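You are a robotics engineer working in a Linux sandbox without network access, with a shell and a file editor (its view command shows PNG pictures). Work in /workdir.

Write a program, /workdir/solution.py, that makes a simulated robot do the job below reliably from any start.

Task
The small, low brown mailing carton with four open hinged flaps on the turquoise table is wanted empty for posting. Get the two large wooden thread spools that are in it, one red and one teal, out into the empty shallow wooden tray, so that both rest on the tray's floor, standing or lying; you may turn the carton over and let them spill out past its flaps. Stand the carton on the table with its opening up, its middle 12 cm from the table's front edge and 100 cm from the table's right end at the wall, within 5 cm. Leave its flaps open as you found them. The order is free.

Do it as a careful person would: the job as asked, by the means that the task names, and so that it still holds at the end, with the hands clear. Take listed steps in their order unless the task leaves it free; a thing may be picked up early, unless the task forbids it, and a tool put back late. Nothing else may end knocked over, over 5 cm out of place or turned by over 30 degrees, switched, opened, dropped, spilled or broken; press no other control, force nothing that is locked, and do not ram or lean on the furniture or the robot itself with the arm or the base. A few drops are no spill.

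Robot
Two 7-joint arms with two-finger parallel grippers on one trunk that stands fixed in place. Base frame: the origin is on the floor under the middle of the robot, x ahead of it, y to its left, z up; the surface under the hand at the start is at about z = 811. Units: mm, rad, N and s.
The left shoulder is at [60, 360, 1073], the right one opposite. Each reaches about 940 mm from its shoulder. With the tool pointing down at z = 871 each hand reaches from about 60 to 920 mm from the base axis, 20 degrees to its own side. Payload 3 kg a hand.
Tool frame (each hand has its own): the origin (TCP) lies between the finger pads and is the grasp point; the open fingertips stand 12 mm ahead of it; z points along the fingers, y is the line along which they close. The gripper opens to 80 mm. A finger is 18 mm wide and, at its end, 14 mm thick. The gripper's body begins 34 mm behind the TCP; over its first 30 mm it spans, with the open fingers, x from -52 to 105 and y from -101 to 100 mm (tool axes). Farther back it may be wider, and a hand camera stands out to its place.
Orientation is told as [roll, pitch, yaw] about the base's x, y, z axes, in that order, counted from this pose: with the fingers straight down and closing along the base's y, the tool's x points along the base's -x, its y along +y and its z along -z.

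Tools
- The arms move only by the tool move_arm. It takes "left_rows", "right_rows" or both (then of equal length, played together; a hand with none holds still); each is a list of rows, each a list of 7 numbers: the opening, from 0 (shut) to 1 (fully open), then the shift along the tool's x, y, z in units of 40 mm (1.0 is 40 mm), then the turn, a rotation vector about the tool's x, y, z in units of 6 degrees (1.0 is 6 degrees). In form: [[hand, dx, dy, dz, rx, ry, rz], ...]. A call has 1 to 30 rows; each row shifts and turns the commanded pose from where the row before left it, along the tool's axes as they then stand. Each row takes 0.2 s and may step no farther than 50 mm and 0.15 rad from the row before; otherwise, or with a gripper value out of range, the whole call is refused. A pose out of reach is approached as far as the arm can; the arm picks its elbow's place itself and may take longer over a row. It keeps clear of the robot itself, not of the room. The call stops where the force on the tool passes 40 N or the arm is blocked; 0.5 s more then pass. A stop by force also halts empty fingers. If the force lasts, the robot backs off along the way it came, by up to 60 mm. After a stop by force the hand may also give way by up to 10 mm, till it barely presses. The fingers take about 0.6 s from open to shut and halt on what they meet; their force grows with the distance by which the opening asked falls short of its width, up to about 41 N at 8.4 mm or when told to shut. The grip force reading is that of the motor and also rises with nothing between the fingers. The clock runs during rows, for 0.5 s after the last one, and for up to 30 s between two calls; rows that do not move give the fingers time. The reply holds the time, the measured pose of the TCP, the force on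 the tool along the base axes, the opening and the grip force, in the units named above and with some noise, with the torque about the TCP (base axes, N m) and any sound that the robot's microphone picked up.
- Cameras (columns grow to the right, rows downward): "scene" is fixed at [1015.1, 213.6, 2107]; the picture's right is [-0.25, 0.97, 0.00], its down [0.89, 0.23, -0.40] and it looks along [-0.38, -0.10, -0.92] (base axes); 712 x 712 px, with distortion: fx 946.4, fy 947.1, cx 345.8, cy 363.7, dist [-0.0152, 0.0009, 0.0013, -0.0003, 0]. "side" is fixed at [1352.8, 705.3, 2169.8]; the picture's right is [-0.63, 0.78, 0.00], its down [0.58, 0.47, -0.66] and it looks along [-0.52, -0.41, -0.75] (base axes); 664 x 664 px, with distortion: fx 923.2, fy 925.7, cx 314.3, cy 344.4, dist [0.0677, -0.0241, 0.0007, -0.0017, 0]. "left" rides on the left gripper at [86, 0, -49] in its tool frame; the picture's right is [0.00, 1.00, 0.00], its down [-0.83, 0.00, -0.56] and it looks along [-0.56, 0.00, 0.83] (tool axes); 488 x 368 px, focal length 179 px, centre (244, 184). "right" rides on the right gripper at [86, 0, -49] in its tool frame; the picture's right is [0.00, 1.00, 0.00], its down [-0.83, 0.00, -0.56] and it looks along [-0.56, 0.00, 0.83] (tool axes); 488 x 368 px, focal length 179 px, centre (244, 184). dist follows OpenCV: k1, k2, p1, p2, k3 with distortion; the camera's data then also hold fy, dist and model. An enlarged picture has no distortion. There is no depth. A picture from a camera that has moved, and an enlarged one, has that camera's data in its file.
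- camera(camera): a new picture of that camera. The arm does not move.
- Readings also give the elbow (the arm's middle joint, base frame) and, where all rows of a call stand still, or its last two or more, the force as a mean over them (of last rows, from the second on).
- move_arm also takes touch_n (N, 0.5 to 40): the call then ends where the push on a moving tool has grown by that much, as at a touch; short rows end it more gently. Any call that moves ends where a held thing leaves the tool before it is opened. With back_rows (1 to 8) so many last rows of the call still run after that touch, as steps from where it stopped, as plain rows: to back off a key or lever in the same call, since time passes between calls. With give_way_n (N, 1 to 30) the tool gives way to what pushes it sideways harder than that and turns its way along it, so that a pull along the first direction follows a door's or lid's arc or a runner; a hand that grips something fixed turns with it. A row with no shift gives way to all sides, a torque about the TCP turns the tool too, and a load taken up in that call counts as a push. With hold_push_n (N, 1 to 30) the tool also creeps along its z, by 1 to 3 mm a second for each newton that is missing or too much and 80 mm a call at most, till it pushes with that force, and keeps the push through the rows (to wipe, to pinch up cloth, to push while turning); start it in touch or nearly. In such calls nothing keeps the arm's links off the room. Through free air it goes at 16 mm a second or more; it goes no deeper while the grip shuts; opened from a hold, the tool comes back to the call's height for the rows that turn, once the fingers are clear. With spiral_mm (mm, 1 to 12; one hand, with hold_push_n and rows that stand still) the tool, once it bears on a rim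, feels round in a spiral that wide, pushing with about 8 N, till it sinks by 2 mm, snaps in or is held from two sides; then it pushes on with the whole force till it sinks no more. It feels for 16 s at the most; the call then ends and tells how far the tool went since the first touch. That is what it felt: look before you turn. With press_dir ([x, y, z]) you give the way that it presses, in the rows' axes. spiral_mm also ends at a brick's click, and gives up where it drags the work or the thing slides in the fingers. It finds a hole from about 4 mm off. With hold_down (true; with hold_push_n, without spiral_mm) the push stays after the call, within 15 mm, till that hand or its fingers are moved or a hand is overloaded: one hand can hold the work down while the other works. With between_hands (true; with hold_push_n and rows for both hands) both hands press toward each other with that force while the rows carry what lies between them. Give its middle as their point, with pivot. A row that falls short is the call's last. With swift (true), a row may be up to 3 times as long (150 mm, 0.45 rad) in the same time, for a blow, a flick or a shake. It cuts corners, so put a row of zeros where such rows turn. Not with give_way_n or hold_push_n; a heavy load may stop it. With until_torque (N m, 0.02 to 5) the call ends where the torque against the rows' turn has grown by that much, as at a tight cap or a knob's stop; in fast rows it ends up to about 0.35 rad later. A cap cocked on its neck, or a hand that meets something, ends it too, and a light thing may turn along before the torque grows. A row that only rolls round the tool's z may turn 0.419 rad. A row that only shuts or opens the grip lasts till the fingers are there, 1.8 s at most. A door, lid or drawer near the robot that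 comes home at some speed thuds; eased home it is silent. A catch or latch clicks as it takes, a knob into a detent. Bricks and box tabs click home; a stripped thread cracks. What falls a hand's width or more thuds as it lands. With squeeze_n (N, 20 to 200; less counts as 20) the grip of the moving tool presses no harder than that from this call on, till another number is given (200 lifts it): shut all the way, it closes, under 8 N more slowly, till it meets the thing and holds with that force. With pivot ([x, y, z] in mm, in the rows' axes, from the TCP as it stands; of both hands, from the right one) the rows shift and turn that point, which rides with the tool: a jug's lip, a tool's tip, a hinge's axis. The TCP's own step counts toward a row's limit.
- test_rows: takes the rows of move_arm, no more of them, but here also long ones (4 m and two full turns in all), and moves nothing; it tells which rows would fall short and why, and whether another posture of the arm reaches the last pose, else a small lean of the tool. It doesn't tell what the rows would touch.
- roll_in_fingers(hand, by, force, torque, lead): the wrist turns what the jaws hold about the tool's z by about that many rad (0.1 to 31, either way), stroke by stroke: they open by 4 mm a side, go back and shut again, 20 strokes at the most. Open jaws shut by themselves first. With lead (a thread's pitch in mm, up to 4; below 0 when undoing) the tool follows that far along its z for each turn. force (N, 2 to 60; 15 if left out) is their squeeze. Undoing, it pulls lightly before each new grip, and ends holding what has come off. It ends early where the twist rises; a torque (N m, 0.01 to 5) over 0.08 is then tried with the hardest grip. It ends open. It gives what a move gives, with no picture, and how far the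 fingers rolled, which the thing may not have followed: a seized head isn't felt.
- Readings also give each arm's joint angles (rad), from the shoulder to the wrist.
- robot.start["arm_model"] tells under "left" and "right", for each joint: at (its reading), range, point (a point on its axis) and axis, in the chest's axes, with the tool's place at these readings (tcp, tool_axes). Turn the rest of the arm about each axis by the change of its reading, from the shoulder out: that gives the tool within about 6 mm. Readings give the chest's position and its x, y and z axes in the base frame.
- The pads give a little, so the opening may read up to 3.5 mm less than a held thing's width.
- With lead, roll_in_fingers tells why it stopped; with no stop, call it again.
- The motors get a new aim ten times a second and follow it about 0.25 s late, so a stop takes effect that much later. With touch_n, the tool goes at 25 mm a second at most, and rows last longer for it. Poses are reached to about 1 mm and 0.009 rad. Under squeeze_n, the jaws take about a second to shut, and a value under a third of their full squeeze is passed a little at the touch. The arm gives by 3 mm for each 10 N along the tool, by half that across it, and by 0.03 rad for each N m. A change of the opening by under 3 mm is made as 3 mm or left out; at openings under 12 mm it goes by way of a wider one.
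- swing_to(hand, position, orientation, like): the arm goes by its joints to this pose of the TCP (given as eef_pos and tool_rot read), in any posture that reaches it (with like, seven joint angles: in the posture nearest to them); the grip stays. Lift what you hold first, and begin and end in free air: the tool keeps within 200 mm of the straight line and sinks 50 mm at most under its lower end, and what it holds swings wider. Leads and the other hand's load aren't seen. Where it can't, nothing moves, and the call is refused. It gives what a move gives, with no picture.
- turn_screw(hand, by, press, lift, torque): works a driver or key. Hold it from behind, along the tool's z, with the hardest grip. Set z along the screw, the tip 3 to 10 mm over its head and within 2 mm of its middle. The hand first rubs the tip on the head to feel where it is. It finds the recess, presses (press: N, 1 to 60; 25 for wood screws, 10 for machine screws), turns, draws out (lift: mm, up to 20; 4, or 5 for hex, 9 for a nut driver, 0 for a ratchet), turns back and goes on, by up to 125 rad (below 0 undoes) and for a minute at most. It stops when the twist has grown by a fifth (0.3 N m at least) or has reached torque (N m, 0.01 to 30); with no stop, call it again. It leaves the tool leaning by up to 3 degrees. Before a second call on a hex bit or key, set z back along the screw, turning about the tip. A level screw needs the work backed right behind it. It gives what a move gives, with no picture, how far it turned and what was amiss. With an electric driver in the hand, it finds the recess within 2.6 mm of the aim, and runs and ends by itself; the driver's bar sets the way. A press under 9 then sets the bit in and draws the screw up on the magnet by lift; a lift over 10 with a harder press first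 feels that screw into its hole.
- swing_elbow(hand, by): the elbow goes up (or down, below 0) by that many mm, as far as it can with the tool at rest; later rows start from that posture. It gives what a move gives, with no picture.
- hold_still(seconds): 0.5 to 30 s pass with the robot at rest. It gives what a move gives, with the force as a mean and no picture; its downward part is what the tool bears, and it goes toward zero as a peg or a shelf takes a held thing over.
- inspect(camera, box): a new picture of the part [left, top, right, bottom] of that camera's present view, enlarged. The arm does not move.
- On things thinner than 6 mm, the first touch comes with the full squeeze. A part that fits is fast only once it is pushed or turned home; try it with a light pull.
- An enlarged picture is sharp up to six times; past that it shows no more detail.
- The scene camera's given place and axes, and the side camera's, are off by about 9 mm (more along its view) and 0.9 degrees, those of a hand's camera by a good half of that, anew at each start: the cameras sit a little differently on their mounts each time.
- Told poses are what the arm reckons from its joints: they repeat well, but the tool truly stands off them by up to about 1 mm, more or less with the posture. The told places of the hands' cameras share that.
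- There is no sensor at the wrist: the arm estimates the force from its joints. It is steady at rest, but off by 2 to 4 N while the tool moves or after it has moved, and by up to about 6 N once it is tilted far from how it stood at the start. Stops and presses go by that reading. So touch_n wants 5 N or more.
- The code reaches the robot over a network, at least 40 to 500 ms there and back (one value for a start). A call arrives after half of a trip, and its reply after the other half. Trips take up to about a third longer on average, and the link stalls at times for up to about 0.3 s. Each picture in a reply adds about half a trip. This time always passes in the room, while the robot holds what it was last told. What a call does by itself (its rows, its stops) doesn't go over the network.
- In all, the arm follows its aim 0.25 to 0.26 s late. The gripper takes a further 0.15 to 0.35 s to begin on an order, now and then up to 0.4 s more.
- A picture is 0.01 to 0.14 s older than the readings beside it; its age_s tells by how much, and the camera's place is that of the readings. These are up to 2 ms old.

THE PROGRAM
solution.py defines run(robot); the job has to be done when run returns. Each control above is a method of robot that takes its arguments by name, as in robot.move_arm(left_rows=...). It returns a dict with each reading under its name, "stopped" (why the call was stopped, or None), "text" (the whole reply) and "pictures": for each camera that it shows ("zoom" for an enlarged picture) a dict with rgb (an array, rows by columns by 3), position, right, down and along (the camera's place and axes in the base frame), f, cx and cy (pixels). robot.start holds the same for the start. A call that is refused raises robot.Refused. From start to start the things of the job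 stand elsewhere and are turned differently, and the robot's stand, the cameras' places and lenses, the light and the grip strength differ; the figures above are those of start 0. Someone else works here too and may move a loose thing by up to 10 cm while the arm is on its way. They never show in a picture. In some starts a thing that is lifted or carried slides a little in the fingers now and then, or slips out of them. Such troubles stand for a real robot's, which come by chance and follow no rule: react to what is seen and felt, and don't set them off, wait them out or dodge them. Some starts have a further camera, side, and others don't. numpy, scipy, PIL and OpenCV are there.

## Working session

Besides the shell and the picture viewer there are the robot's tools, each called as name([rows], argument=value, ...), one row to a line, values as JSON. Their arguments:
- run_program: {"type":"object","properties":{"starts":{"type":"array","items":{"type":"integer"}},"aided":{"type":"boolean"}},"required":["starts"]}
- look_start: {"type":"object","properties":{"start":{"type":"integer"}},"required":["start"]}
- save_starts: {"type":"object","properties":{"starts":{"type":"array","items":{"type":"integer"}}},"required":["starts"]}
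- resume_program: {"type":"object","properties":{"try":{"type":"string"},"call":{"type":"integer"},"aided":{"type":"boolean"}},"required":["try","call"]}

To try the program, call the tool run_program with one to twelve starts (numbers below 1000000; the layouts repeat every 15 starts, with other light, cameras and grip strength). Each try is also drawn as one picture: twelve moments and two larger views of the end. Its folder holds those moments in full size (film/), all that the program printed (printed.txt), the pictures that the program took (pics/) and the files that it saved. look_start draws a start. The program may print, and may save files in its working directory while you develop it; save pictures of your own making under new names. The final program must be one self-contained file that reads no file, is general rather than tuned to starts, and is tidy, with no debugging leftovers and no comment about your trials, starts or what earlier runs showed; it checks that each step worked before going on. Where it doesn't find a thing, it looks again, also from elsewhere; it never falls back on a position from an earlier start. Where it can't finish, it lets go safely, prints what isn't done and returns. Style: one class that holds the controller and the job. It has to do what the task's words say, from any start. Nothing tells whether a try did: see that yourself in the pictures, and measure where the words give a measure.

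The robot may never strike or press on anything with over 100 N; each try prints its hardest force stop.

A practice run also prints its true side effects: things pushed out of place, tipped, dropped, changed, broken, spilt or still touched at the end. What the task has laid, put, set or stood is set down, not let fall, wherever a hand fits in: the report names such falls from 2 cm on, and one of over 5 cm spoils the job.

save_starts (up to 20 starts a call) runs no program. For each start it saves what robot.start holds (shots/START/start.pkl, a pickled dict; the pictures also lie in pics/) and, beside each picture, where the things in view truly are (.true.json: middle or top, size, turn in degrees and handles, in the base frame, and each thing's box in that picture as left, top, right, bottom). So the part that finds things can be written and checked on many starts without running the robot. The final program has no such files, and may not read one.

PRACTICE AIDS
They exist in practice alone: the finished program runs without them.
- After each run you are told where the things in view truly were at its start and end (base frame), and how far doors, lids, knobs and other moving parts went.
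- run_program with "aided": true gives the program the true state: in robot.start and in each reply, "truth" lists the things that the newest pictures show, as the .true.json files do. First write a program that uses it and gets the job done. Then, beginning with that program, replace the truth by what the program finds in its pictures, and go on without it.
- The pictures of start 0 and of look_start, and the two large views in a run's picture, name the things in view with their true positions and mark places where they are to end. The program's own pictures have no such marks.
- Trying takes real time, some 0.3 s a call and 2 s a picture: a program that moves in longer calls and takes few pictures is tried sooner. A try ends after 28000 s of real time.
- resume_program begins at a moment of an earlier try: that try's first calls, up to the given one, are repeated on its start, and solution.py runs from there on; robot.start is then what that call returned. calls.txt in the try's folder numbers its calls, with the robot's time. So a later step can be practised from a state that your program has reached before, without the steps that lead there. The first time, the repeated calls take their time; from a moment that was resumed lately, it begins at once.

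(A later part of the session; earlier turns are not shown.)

View /workdir/view/scene_a.png

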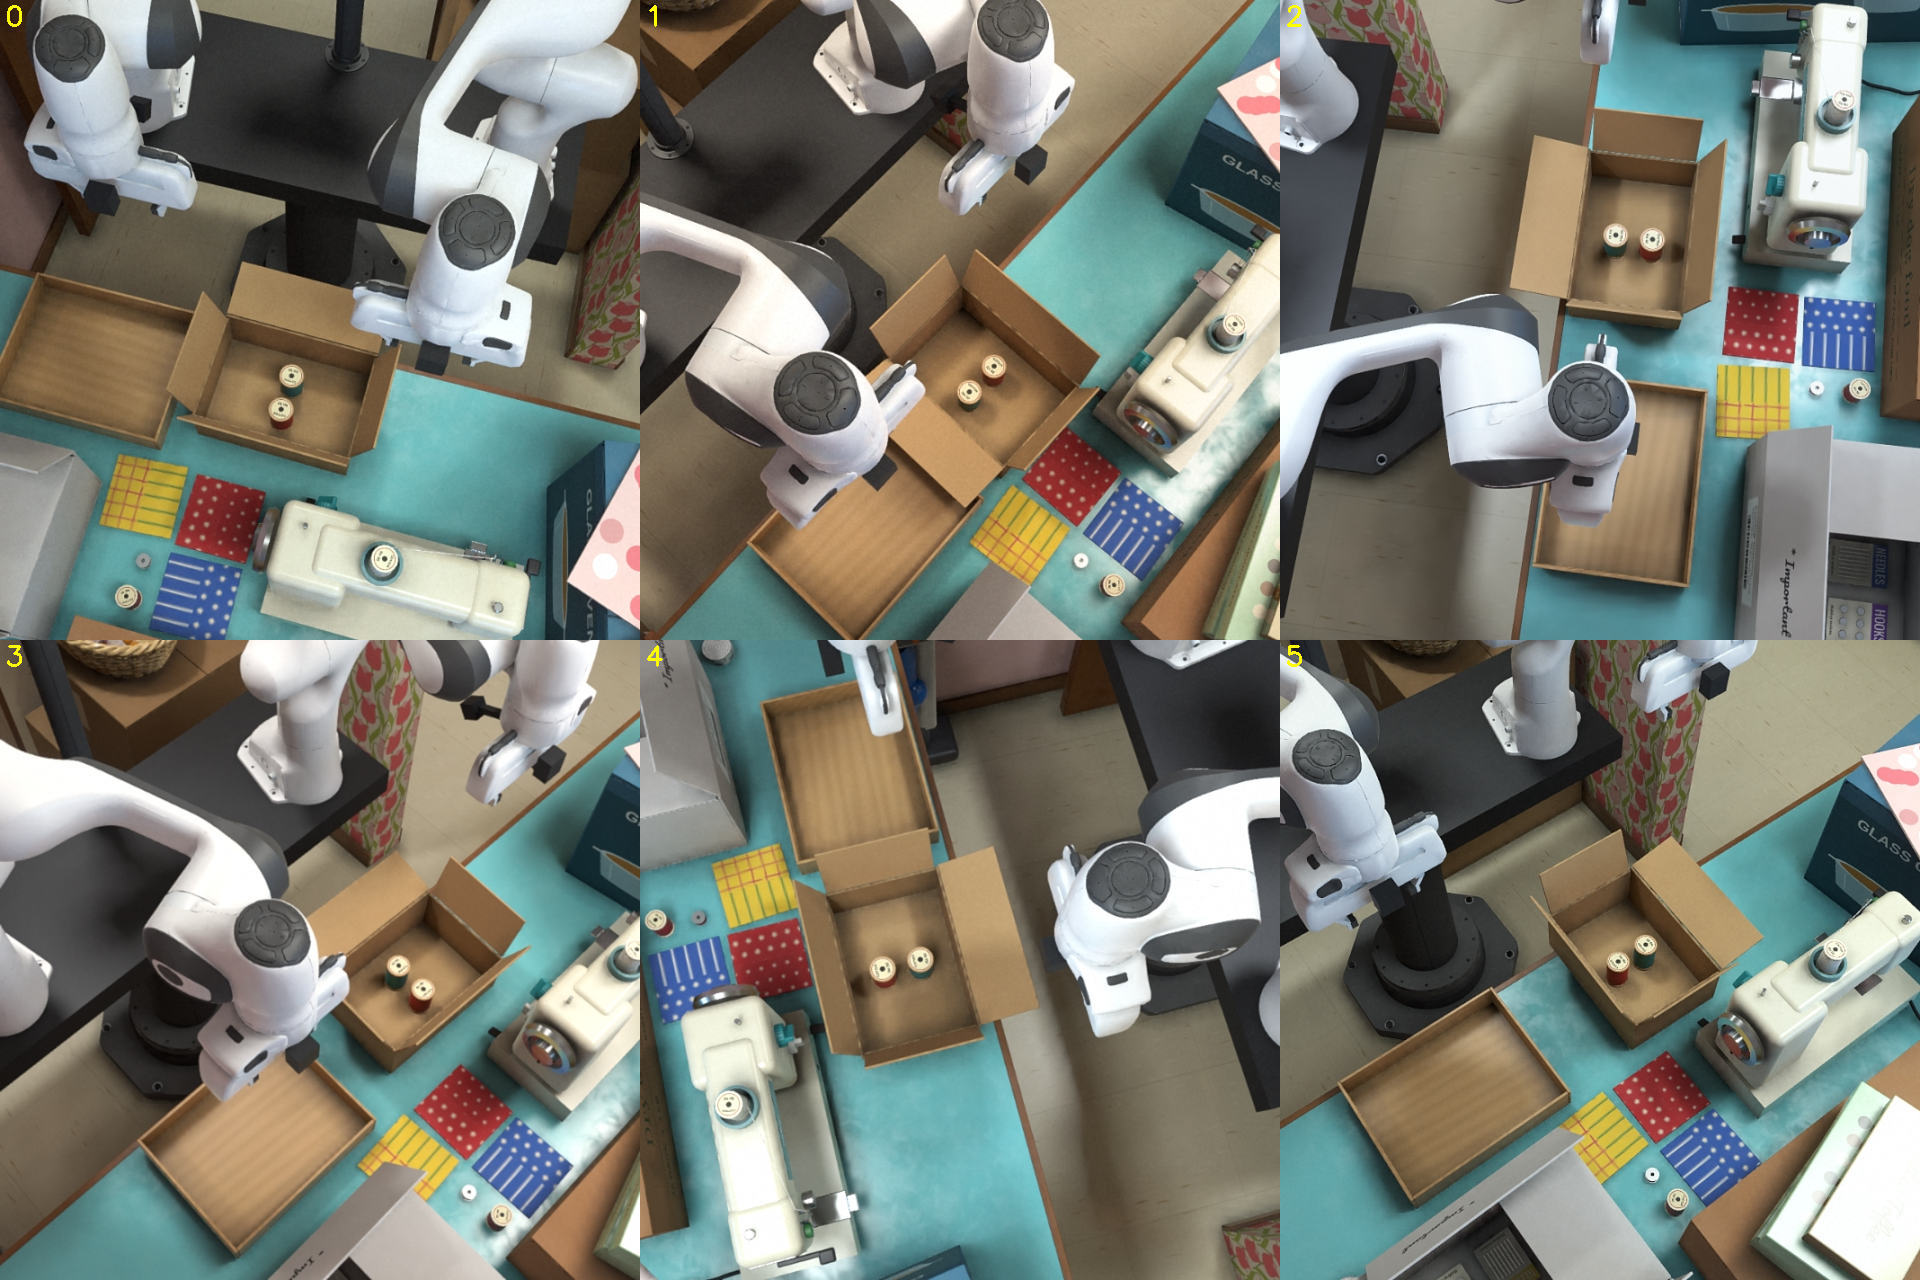

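View /workdir/view/right_a.png

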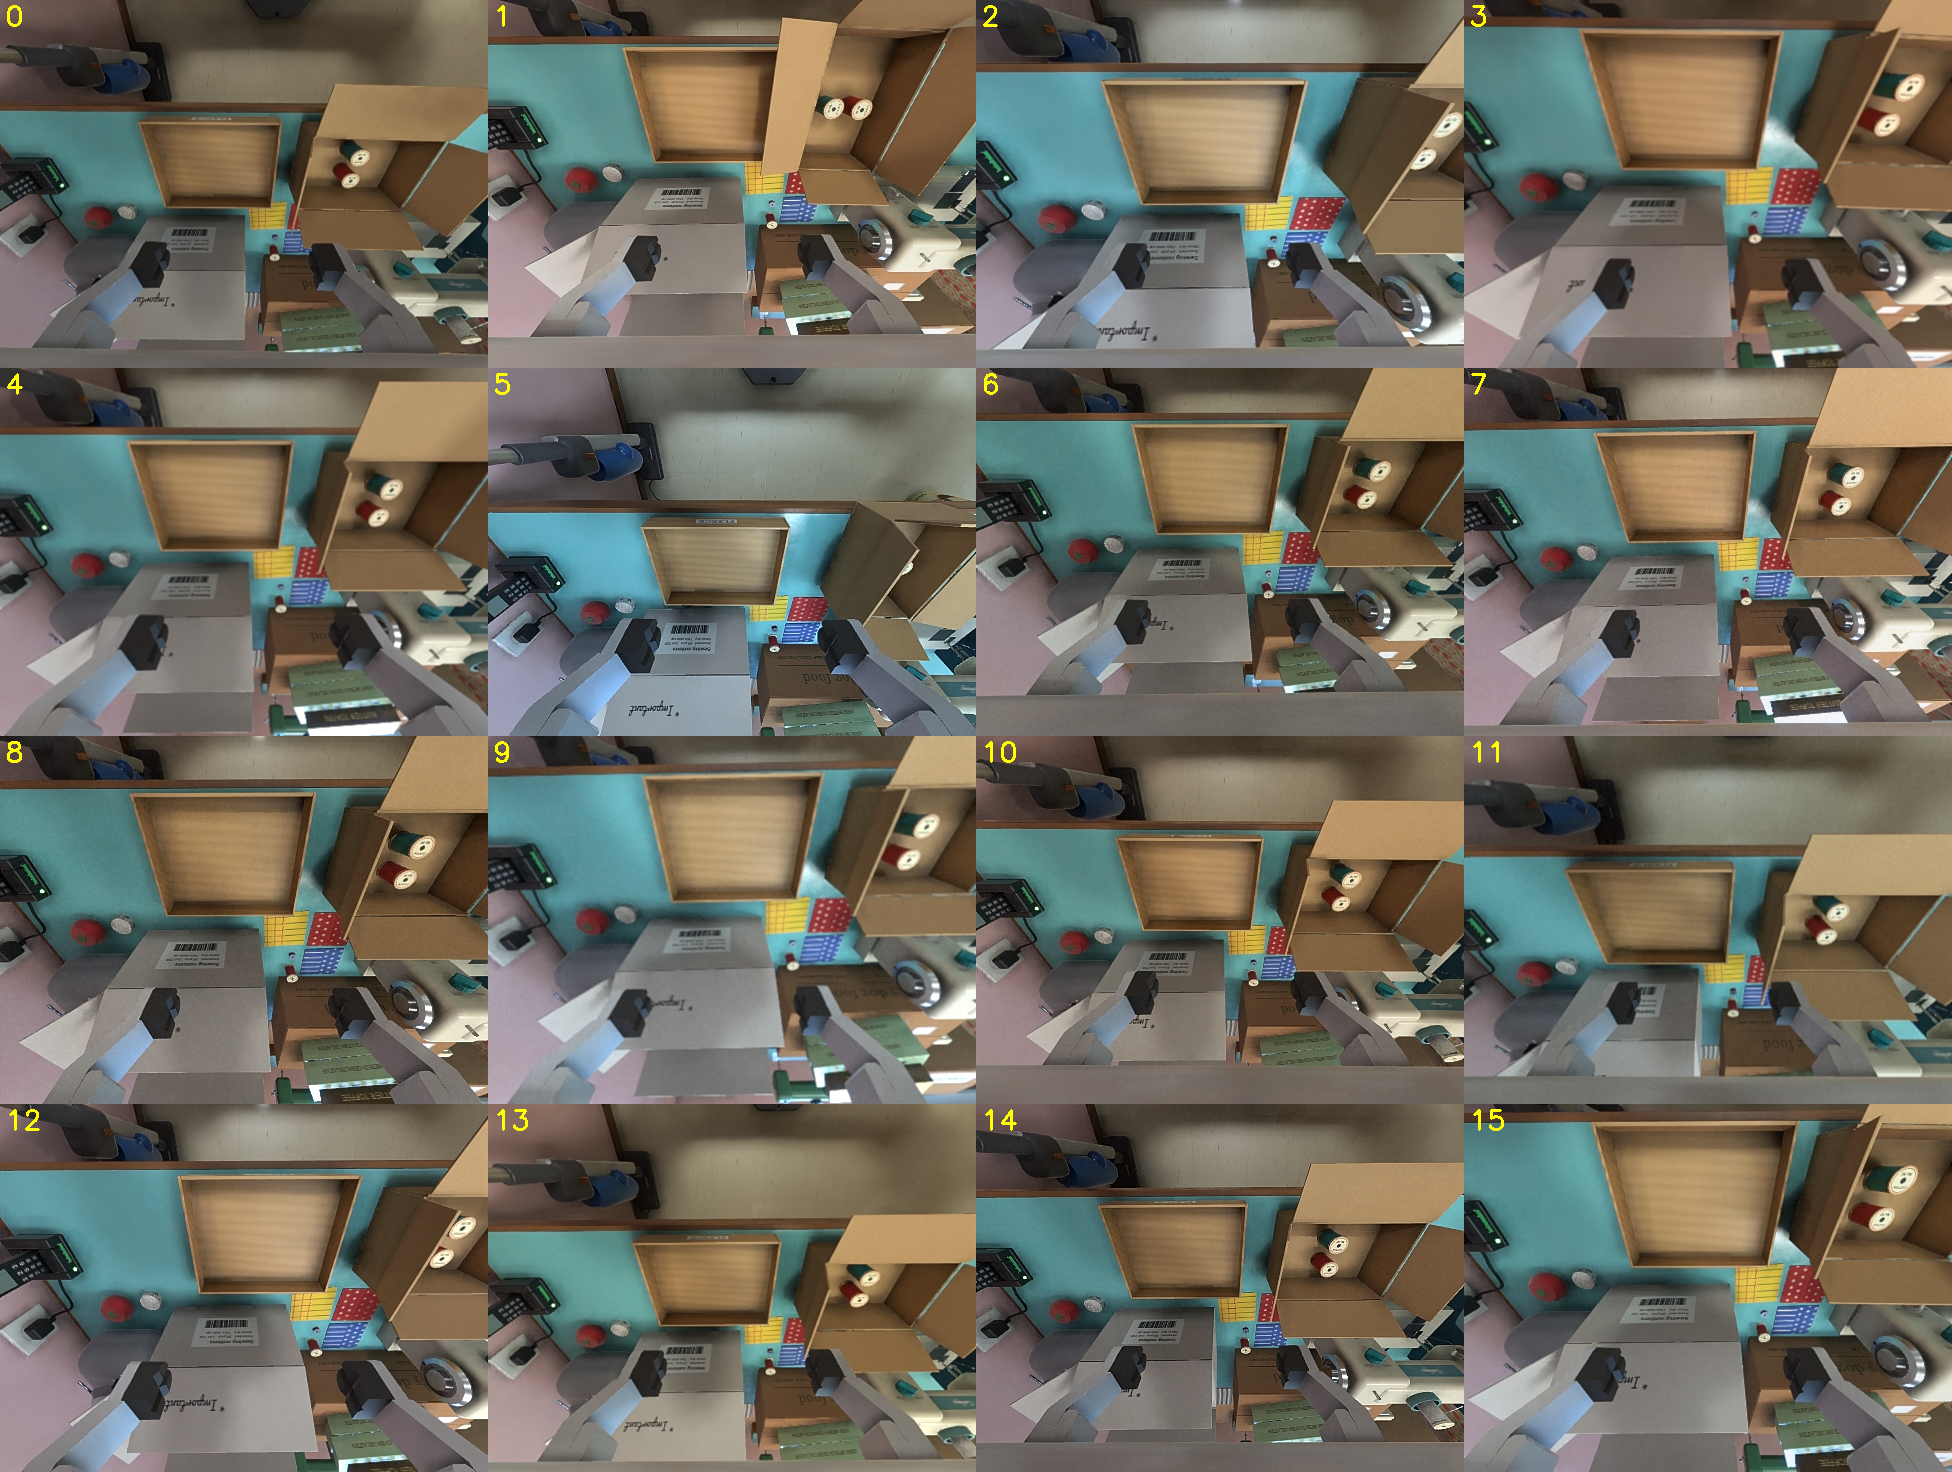

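View /workdir/view/left_a.png

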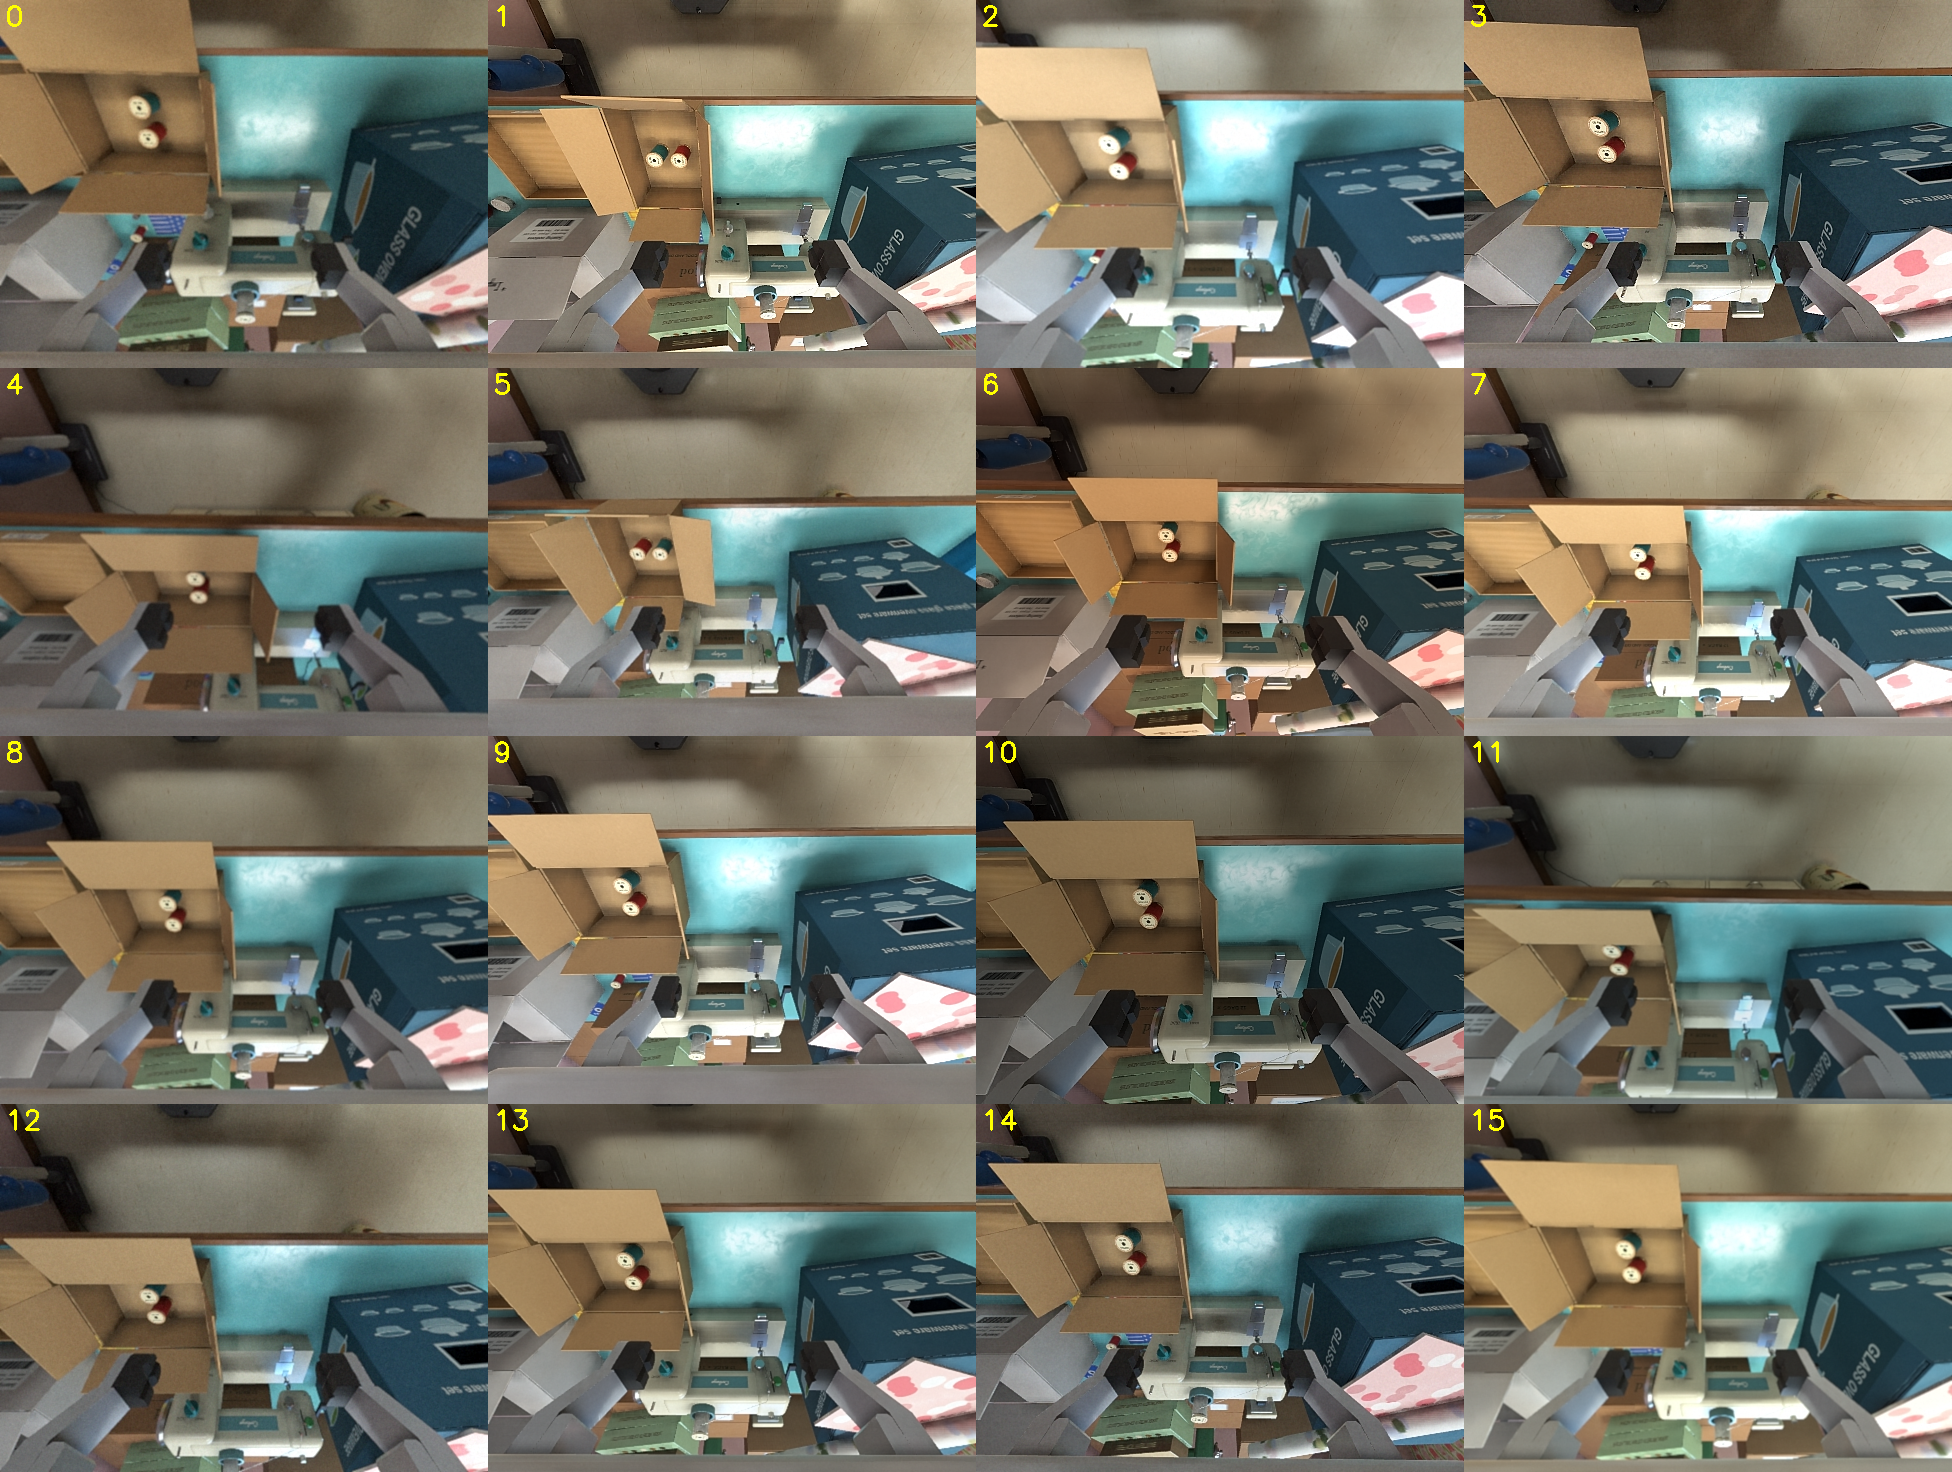

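look_start(start=1)

```text
clock: 0.0
left_eef_pos: [499.5, 155.4, 1190.3]
left_tool_rot: [0.0, 0.0, 0.002]
left_contact_force: [0.0, 0.0, 0.0]
left_torque: [0.0, 0.0, 0.0]
left_width: 80.1
left_grasp_force: 0.1
left_joint angles: [0.283, -0.246, 0.136, 2.032, 0.035, 1.353, 0.408]
left_elbow: [59.1, 349.0, 1398.9]
right_eef_pos: [610.7, -227.3, 1187.5]
right_tool_rot: [0.0, 0.002, 0.0]
right_contact_force: [0.0, 0.0, 0.0]
right_torque: [0.0, 0.0, 0.0]
right_width: 80.1
right_grasp_force: 0.0
right_joint angles: [0.154, 0.012, 0.082, 1.754, 0.0, 1.377, 0.237]
right_elbow: [144.0, -339.9, 1388.1]
chest position: [0.0, 0.1, 1073.0]
chest axes: [[1.0, 0.0, 0.0], [0.0, 1.0, 0.0], [0.0, 0.0, 1.0]]
pictures: runs/002_start1/pics/000_scene.png, runs/002_start1/pics/000_right.png, runs/002_start1/pics/000_left.png, runs/002_start1/pics/000_side.png
```

```bash
cd /workdir; ls; ls pics; python3 - <<'E'
import pickle, cv2, numpy as np
ims=[]
for s in [1,3,5,7]:
    d=pickle.load(open(f'shots/{s}/start.pkl','rb'))
    p=d['pictures']['side']; print(p['position'],p['along'],p['f'])
    ims.append(p['rgb'][:,:,::-1])
cv2.imwrite('view/side_a.png',np.vstack([np.hstack(ims[:2]),np.hstack(ims[2:])]))
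E
```

```text
mont.py
pics
runs
shots
start0
summ.py
view
[1489.4  -17.2 1901. ] [-0.6132 -0.1399 -0.7775] 552.2
[  18.5  677.6 1601.9] [ 0.461  -0.5331 -0.7094] 887.7
[1182.   865.6 1607.1] [-0.5104 -0.6895 -0.5139] 923.2
[ 449.5 1437.6 2148.4] [ 0.0801 -0.7033 -0.7064] 923.2
```

View /workdir/view/side_a.png

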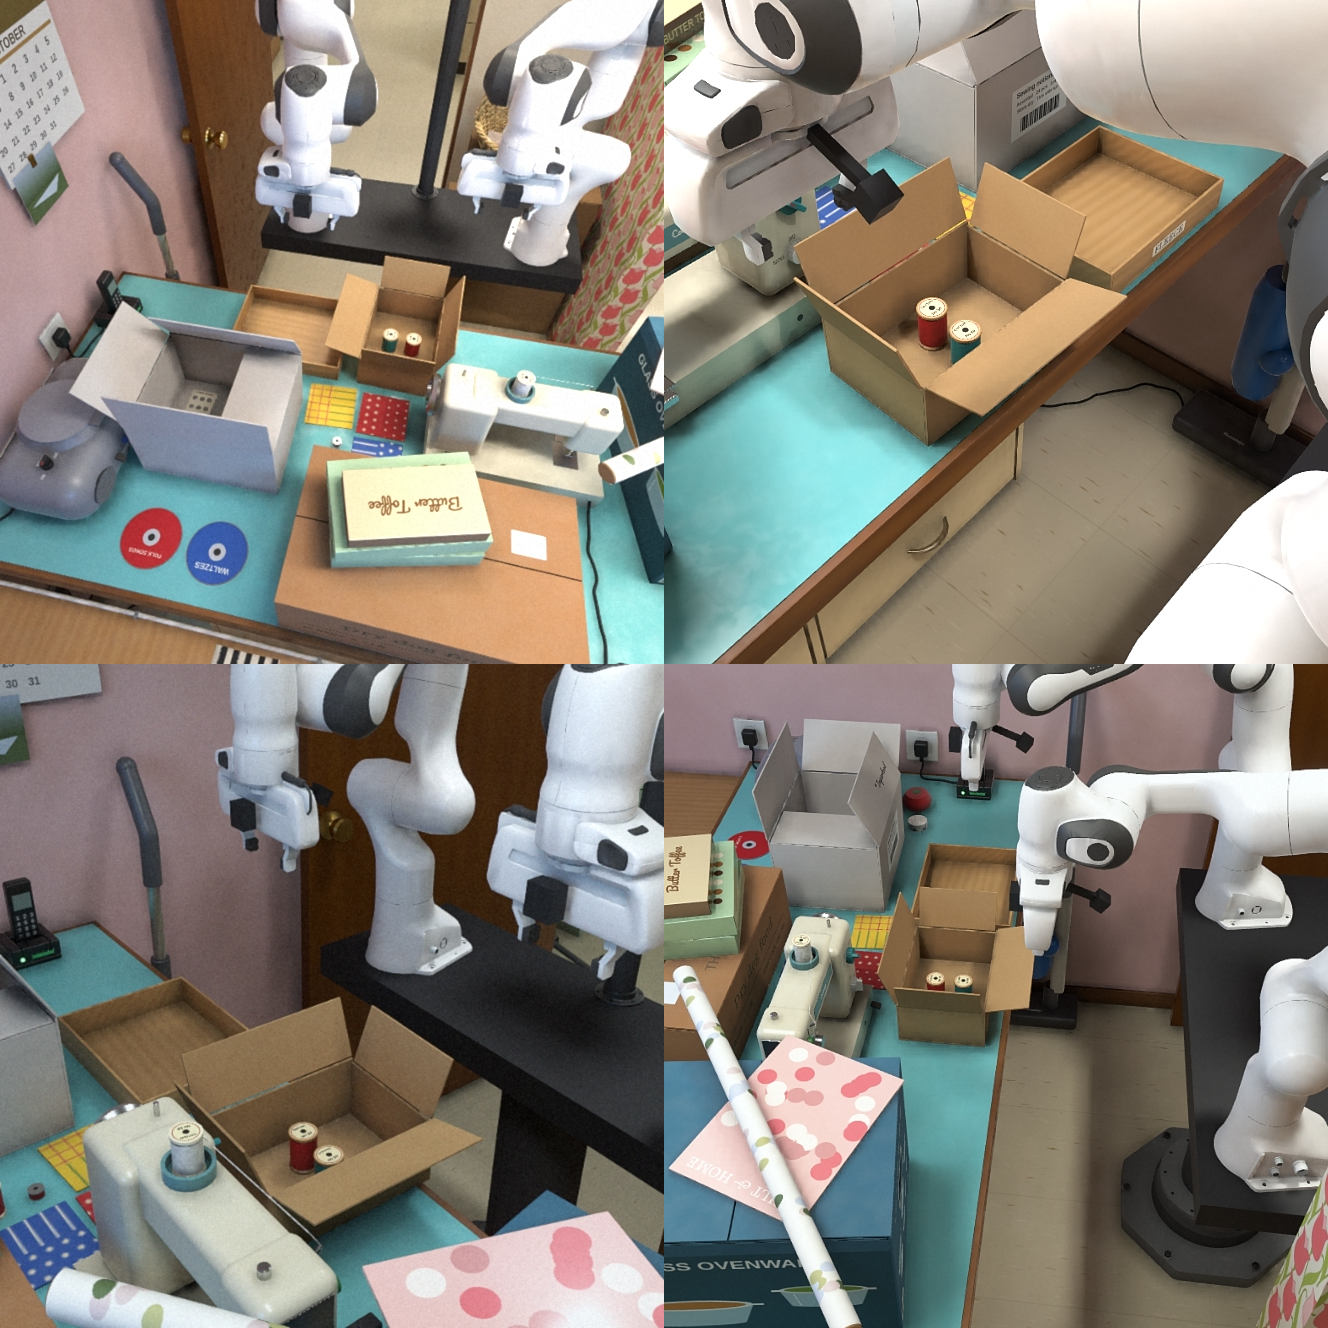

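View /workdir/runs/002_start1/pics/000_side.png

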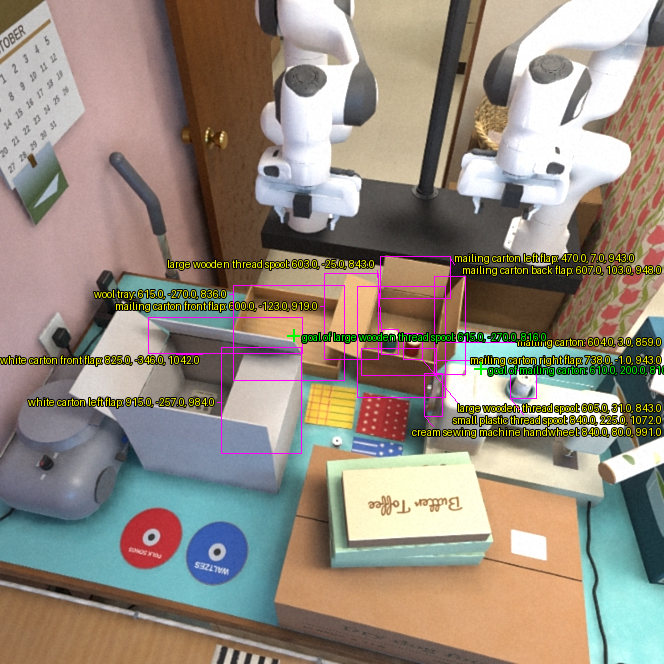

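```bash
cd /workdir; python3 - <<'E'
import pickle, cv2, numpy as np
for s in range(20):
    d=pickle.load(open(f'shots/{s}/start.pkl','rb'))
    out=[]
    for h in ['left','right']:
        p=d['pictures'][h]
        out.append((np.round(p['position']-np.array(d[h+'_eef_pos']),1).tolist(),np.round(p['along'],3).tolist(),p['f'],p['cx'],p['cy'],p.get('dist')))
    print(s,out, d['pictures']['scene']['f'])
E
grep -l table shots/*/pics/*.true.json | wc -l; cat shots/*/pics/*.true.json | python3 -c "
import sys,re,collections
t=sys.stdin.read()
print(collections.Counter(re.findall(r'\"name\": \"([^\"]+)\"',t)))"
```

```text
0 [([-85.7, 0.5, 48.6], [0.562, -0.001, -0.827], 179.2, 244.0, 184.0, None), ([-85.7, 0.2, 48.9], [0.562, -0.001, -0.828], 179.2, 244.0, 184.0, None)] 946.4
1 [([-86.5, -0.1, 48.3], [0.562, -0.0, -0.827], 179.2, 244.0, 184.0, None), ([-86.0, 0.5, 48.7], [0.561, -0.001, -0.828], 179.2, 244.0, 184.0, None)] 961.7
2 [([-86.3, -0.5, 48.6], [0.563, 0.001, -0.826], 179.2, 244.0, 184.0, None), ([-86.4, -0.4, 48.6], [0.562, 0.002, -0.827], 179.2, 244.0, 184.0, None)] 961.7
3 [([-86.7, 0.2, 48.4], [0.564, 0.001, -0.826], 179.2, 244.0, 184.0, None), ([-86.3, 0.7, 48.4], [0.565, 0.001, -0.825], 179.2, 244.0, 184.0, None)] 961.7
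4 [([-86.1, 0.6, 48.3], [0.561, 0.002, -0.828], 179.2, 244.0, 184.0, None), ([-85.6, 0.5, 48.5], [0.56, 0.001, -0.828], 179.2, 244.0, 184.0, None)] 961.0
5 [([-85.6, 0.7, 48.4], [0.562, 0.0, -0.827], 179.2, 244.0, 184.0, None), ([-85.5, 0.2, 48.8], [0.562, 0.001, -0.827], 179.2, 244.0, 184.0, None)] 937.6
6 [([-85.8, 0.5, 48.0], [0.562, 0.0, -0.827], 179.2, 244.0, 184.0, None), ([-85.6, 0.4, 48.8], [0.561, -0.001, -0.828], 179.2, 244.0, 184.0, None)] 952.0
7 [([-86.1, -0.3, 48.5], [0.561, -0.0, -0.828], 179.2, 244.0, 184.0, None), ([-86.2, 0.1, 48.7], [0.561, -0.0, -0.828], 179.2, 244.0, 184.0, None)] 961.7
8 [([-85.6, 0.7, 48.3], [0.564, -0.001, -0.826], 179.2, 244.0, 184.0, None), ([-85.5, 0.4, 48.7], [0.562, -0.001, -0.827], 179.2, 244.0, 184.0, None)] 961.7
9 [([-86.2, 0.8, 48.6], [0.562, -0.001, -0.827], 179.2, 244.0, 184.0, None), ([-85.6, 0.4, 48.7], [0.561, -0.002, -0.828], 179.2, 244.0, 184.0, None)] 961.7
10 [([-85.6, -0.1, 48.6], [0.564, -0.0, -0.826], 179.2, 244.0, 184.0, None), ([-85.7, -0.2, 48.7], [0.564, 0.001, -0.826], 179.2, 244.0, 184.0, None)] 961.7
11 [([-86.2, 0.7, 48.2], [0.564, -0.002, -0.826], 179.2, 244.0, 184.0, None), ([-85.9, 0.4, 48.8], [0.562, 0.0, -0.827], 179.2, 244.0, 184.0, None)] 810.1
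12 [([-86.6, -0.2, 48.1], [0.563, -0.004, -0.827], 179.2, 244.0, 184.0, None), ([-86.2, 0.3, 48.5], [0.562, -0.005, -0.828], 179.2, 244.0, 184.0, None)] 961.7
13 [([-85.9, 0.5, 48.5], [0.562, -0.001, -0.827], 179.2, 244.0, 184.0, None), ([-85.8, 0.2, 48.6], [0.563, -0.001, -0.826], 179.2, 244.0, 184.0, None)] 961.7
14 [([-86.1, -0.7, 48.4], [0.564, -0.002, -0.826], 179.2, 244.0, 184.0, None), ([-86.1, -0.4, 48.8], [0.562, -0.0, -0.827], 179.2, 244.0, 184.0, None)] 931.1
15 [([-85.2, 0.5, 48.2], [0.561, -0.001, -0.828], 179.2, 244.0, 184.0, None), ([-85.8, -0.2, 48.6], [0.563, -0.001, -0.827], 179.2, 244.0, 184.0, None)] 909.7
16 [([-85.6, 0.8, 48.6], [0.561, -0.0, -0.828], 179.2, 244.0, 184.0, None), ([-85.8, 0.1, 48.6], [0.561, -0.001, -0.828], 179.2, 244.0, 184.0, None)] 961.7
17 [([-86.2, -0.6, 48.6], [0.562, -0.0, -0.827], 179.2, 244.0, 184.0, None), ([-86.2, -0.2, 48.8], [0.563, 0.0, -0.826], 179.2, 244.0, 184.0, None)] 961.7
18 [([-86.2, 1.2, 48.2], [0.563, -0.0, -0.827], 179.2, 244.0, 184.0, None), ([-85.6, 0.4, 48.7], [0.563, -0.001, -0.827], 179.2, 244.0, 184.0, None)] 961.7
19 [([-85.3, -0.4, 48.1], [0.563, 0.001, -0.826], 179.2, 244.0, 184.0, None), ([-85.7, -0.3, 48.4], [0.562, 0.002, -0.827], 179.2, 244.0, 184.0, None)] 961.7
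80
Counter({'large wooden thread spool': 160, 'wool tray': 156, 'mailing carton': 80, 'turquoise table top': 80, 'mailing carton left flap': 80, 'cream sewing machine pattern dial': 80, 'mailing carton right flap': 80, 'mailing carton back flap': 80, 'mailing carton front flap': 80, 'white carton front flap': 76, 'small plastic thread spool': 72, 'cream sewing machine start button': 68, 'white carton left flap': 56, 'cream sewing machine stitch length dial': 44, 'cream sewing machine foot lifter': 40, 'cream sewing machine handwheel': 20, 'quilt block': 8, 'ovenware carton front flap': 8, 'cream sewing machine': 4, 'cream sewing machine bobbin cover': 4, 'cream sewing machine power switch': 4})
```

```bash
mkdir -p /workdir/dev; cd /workdir; cat > dev/lib.py <<'E'
import pickle, time
import numpy as np
import cv2
from scipy.spatial.transform import Rotation as Rot

DOWN = np.diag([-1.0, 1.0, -1.0])

def rot(roll=0, pitch=0, yaw=0):
    return Rot.from_euler('xyz', np.radians([roll, pitch, yaw])).as_matrix() @ DOWN

class Dev:
    def __init__(self, robot):
        self.r = robot
        self.last = robot.start
        self.grip = {h: min(1.0, robot.start[h + '_width'] / 80) for h in ('left', 'right')}
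        self.saved = {}
    def pose(self, h):
        return np.array(self.last[h + '_eef_pos']), Rot.from_euler('xyz', self.last[h + '_tool_rot']).as_matrix() @ DOWN
    def rows(self, h, p1, R1, step=40, turn=0.14, n=None):
        p0, R0 = self.pose(h)
        rv = Rot.from_matrix(R0.T @ R1).as_rotvec()
        d = np.asarray(p1, float) - p0
        n = n or max(1, int(np.ceil(max(np.linalg.norm(d) / step, np.linalg.norm(rv) / turn))))
        out = []
        R = R0
        for i in range(n):
            out.append([self.grip[h], *(R.T @ d / n / 40), *(rv / n / np.radians(6))])
            R = R @ Rot.from_rotvec(rv / n).as_matrix()
        return [[float(v) for v in r] for r in out]
    def go(self, h, p, R=None, step=40, turn=0.14, **kw):
        if R is None: R = self.pose(h)[1]
        rows = self.rows(h, p, R, step, turn)
        for i in range(0, len(rows), 30):
            self.last = self.r.move_arm(**{h + '_rows': rows[i:i + 30]}, **kw)
            if self.last['stopped']: break
        q, Q = self.pose(h)
        print(h, 'go', np.round(p, 1), '->', q, 'ang err', round(np.degrees(np.linalg.norm(Rot.from_matrix(Q.T @ R).as_rotvec())), 2), 'F', self.last[h + '_contact_force'], 'w', self.last[h+'_width'], 'stopped', self.last['stopped'], 't', self.last['clock'], list(self.last.get('pictures', {})))
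        return self.last
    def jaw(self, h, w, **kw):
        self.grip[h] = w / 80
        self.last = self.r.move_arm(**{h + '_rows': [[w / 80, 0, 0, 0, 0, 0, 0]]}, **kw)
        print(h, 'jaw', w, '->', self.last[h + '_width'], self.last[h + '_grasp_force'], 'F', self.last[h + '_contact_force'], self.last['stopped'])
    def cam(self, c, name=None):
        r = self.r.camera(camera=c)
        if name: self.saved[name] = dict(r['pictures'][c], reply={k: v for k, v in r.items() if k != 'pictures'})
        return r
    def zoom(self, c, box, name=None):
        r = self.r.inspect(camera=c, box=box)
        if name: self.saved[name] = dict(r['pictures']['zoom'], reply={k: v for k, v in r.items() if k != 'pictures'})
        return r
    def save(self):
        pickle.dump(self.saved, open('saved.pkl', 'wb'))
    def truth(self, r, keys=('large', 'mailing', 'wool')):
        for t in r.get('truth', []):
            if any(t['name'].startswith(k) for k in keys):
                print('   ', t['name'], t.get('centre', t.get('top')), t.get('yaw', ''), t.get('tilt', ''), t.get('now', ''))
E
cat > dev/e1.py <<'E'
def run(robot):
    d = Dev(robot)
    print(type(robot.start.get('truth')))
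    d.go('right', [520, -130, 1200], rot(0, 0, 0))
    print(d.last['text']); print(d.last.keys())
    # left camera looks along -y at the right hand
    along = np.array([0, -1.0, 0]); 
    Rl = Rot.from_euler('z', -90, degrees=True).as_matrix() @ Rot.from_euler('y', -56, degrees=True).as_matrix() @ DOWN
    cam = np.array([500, 230, 1240.0])
    p = cam - Rl @ np.array([86, 0, -49])
    d.go('left', p, Rl)
    r = d.cam('left', 'a'); print(r['text'])
    r = d.zoom('left', [170, 110, 330, 240], 'a_zoom'); print(r['text']); print({k: (v if k != 'rgb' else v.shape) for k, v in r['pictures']['zoom'].items()})
    d.go('right', [520, -130, 1200], rot(0, 0, 90))
    r = d.zoom('left', [170, 110, 330, 240], 'b_zoom')
    r = d.zoom('right', [0, 0, 488, 368], 'full'); print({k: (v if k != 'rgb' else v.shape) for k, v in r['pictures']['zoom'].items()})
    r = d.zoom('right', [100, 200, 388, 368], 'fing'); print({k: (v if k != 'rgb' else v.shape) for k, v in r['pictures']['zoom'].items()})
    print(robot.test_rows(right_rows=[[1,0,0,0,0,0,20]]))
    d.save()
E
cat dev/lib.py dev/e1.py > solution.py
```

```text
(no output)
```

run_program(starts=[0], aided=true)

```text
start 0: the program ran to its end; ended at 11 s after 9 calls; force stops 0; side effects: none; picture: runs/003_start0/film.png
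truly, at the start (base frame, mm): large wooden thread spool middle [630.0, 87.0, 843.0], turned -91.0 degrees; wool tray top [615.0, -220.0, 816.0], turned -90.0 degrees; large wooden thread spool middle [574.0, 88.0, 843.0], turned -91.0 degrees; mailing carton middle [602.0, 88.0, 859.0], turned -91.0 degrees; turquoise table top top [840.0, -50.0, 811.0], turned -90.0 degrees; mailing carton left flap middle [605.0, 222.0, 943.0], turned to 110.0 degrees (shut 0.0, open 170.0); cream sewing machine pattern dial middle [779.0, 192.0, 991.0], turned to 0.0 degrees (shut 0.0, open 90.0); small plastic thread spool middle [840.0, 275.0, 1072.0], turned -11.0 degrees; mailing carton right flap middle [599.0, -47.0, 943.0], turned to 110.0 degrees (shut 0.0, open 170.0); cream sewing machine start button middle [795.0, 432.0, 1011.0], slid to -0.0 (shut 0.0, open 4.0); mailing carton back flap middle [702.0, 86.0, 948.0], turned to 110.0 degrees (shut 0.0, open 170.0); cream sewing machine stitch length dial middle [779.0, 192.0, 916.0], turned to 90.0 degrees (shut 0.0, open 180.0); mailing carton front flap middle [476.0, 90.0, 919.0], turned to 165.2 degrees (shut 0.0, open 170.0); cream sewing machine handwheel middle [840.0, 130.0, 991.0], turned to 0.0 degrees (shut 0.0, open 360.0); cream sewing machine foot lifter middle [798.0, 465.0, 986.0], turned to 0.0 degrees (shut 0.0, open 55.0); cream sewing machine middle [840.0, 310.0, 935.0], turned -90.0 degrees
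truly, at the end (base frame, mm): large wooden thread spool middle [630.0, 87.0, 843.0], turned -91.0 degrees; wool tray top [615.0, -220.0, 816.0], turned -90.0 degrees; large wooden thread spool middle [574.0, 88.0, 843.0], turned -91.0 degrees; mailing carton middle [602.0, 88.0, 859.0], turned -91.0 degrees; turquoise table top top [840.0, -50.0, 811.0], turned -90.0 degrees; mailing carton right flap middle [599.0, -47.0, 943.0], turned to 110.0 degrees (shut 0.0, open 170.0); mailing carton front flap middle [476.0, 90.0, 919.0], turned to 165.2 degrees (shut 0.0, open 170.0); mailing carton left flap middle [605.0, 222.0, 943.0], turned to 110.0 degrees (shut 0.0, open 170.0); mailing carton back flap middle [702.0, 86.0, 948.0], turned to 110.0 degrees (shut 0.0, open 170.0); white carton front flap middle [825.0, -296.0, 1042.0], turned to 62.0 degrees (shut 0.0, open 170.0); wool tray middle [615.0, -220.0, 836.0], turned -90.0 degrees; cream sewing machine pattern dial middle [779.0, 192.0, 991.0], turned to 0.0 degrees (shut 0.0, open 90.0); small plastic thread spool middle [840.0, 275.0, 1072.0], turned -11.0 degrees; cream sewing machine handwheel middle [840.0, 130.0, 991.0], turned to 0.0 degrees (shut 0.0, open 360.0)
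truly, parts that move: mailing carton left flap turns from 0 (shut) to 170 (open) degrees: 110 at the start, 110 to 110 on the way, 110 at the end; cream sewing machine pattern dial turns from 0 (shut) to 90 (open) degrees: 0 at the start, 0 to 0 on the way, 0 at the end; mailing carton right flap turns from 0 (shut) to 170 (open) degrees: 110 at the start, 110 to 110 on the way, 110 at the end; cream sewing machine start button slides from 0 (shut) to 4 (open) mm: -0 at the start, -0 to -0 on the way, -0 at the end; mailing carton back flap turns from 0 (shut) to 170 (open) degrees: 110 at the start, 110 to 110 on the way, 110 at the end; cream sewing machine stitch length dial turns from 0 (shut) to 180 (open) degrees: 90 at the start, 90 to 90 on the way, 90 at the end; mailing carton front flap turns from 0 (shut) to 170 (open) degrees: 165.2 at the start, 165.2 to 165.2 on the way, 165.2 at the end; cream sewing machine handwheel turns from 0 (shut) to 360 (open) degrees: 0 at the start, 0 to 0 on the way, 0 at the end
: [630.0, 87.0, 843.0], 'size': [38.0, 36.0, 56.0], 'yaw': -91.0, 'tilt': 0, 'foot_top_z': [815.0, 871.0]}, {'name': 'wool tray', 'top': [615.0, -220.0, 816.0], 'size': [266.0, 206.0], 'yaw': -90.0}, {'name': 'large wooden thread spool', 'centre': [574.0, 88.0, 843.0], 'size': [38.0, 36.0, 56.0], 'yaw': -91.0, 'tilt': 0, 'foot_top_z': [815.0, 871.0]}, {'name': 'mailing carton', 'centre': [602.0, 88.0, 859.0], 'size': [240.0, 170.0, 96.0], 'yaw': -91.0, 'tilt': 0, 'foot_top_z': [811.0, 907.0]}, {'name': 'turquoise table top', 'top': [840.0, -50.0, 811.0], 'size': [1100.0, 680.0], 'yaw': -90.0}, {'name': 'mailing carton right flap', 'centre': [599.0, -47.0, 943.0], 'handles': [[599.0, -58.0, 970.0]], 'moves': 'turns', 'axis': [1.0, -0.02, 0.0], 'pivot':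 [600.0, -32.0, 904.0], 'now': 110.0, 'shut_open': [0.0, 170.0]}, {'name': 'mailing carton front flap', 'centre': [476.0, 90.0, 919.0], 'handles': [[446.0, 91.0, 926.0]], 'moves': 'turns', 'axis': [-0.02, -1.0, 0.0], 'pivot': [517.0, 90.0, 909.0], 'now': 165.2, 'shut_open': [0.0, 170.0]}, {'name': 'mailing carton left flap', 'centre': [605.0, 222.0, 943.0], 'handles': [[605.0, 234.0, 970.0]], 'moves': 'turns', 'axis': [-1.0, 0.02, 0.0], 'pivot': [604.0, 208.0, 904.0], 'now': 110.0, 'shut_open': [0.0, 170.0]}, {'name': 'mailing carton back flap', 'centre': [702.0, 86.0, 948.0], 'handles': [[714.0, 86.0, 977.0]], 'moves': 'turns', 'axis': [0.02, 1.0, 0.0], 'pivot': [687.0, 86.0, 909.0], 'now': 110.0, 'shut_open': [0.0, 170.0]}, {'name': 'white carton front flap', 'centre': [825.0, -296.0, 1042.0], 'handles': [[846.0, -295.0, 1085.0]], 'moves': 'turns', 'axis': [0.02, -1.0, 0.0], 'pivot': [797.0, -296.0, 989.0], 'now': 62.0, 'shut_open': [0.0, 170.0]}, {'name': 'wool tray', 'centre': [615.0, -220.0, 836.0], 'size': [280.0, 220.0, 50.0], 'yaw': -90.0, 'tilt': 0, 'foot_top_z': [811.0, 861.0]}, {'name': 'cream sewing machine pattern dial', 'centre': [779.0, 192.0, 991.0], 'handles': [[772.0, 192.0, 991.0]], 'moves': 'turns', 'axis': [1.0, 0.0, 0.0], 'pivot': [788.0, 192.0, 991.0], 'now': 0.0, 'shut_open': [0.0, 90.0]}, {'name': 'small plastic thread spool', 'centre': [840.0, 275.0, 1072.0], 'size': [31.0, 29.0, 44.0], 'yaw': -11.0, 'tilt': 0, 'foot_top_z': [1050.0, 1094.0]}, {'name': 'cream sewing machine handwheel', 'centre': [840.0, 130.0, 991.0], 'handles': [[840.0, 128.0, 991.0]], 'moves': 'turns', 'axis': [0.0, -1.0, 0.0], 'pivot': [840.0, 142.0, 991.0], 'now': 0.0, 'shut_open': [0.0, 360.0]}], 'pictures': {}}
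```

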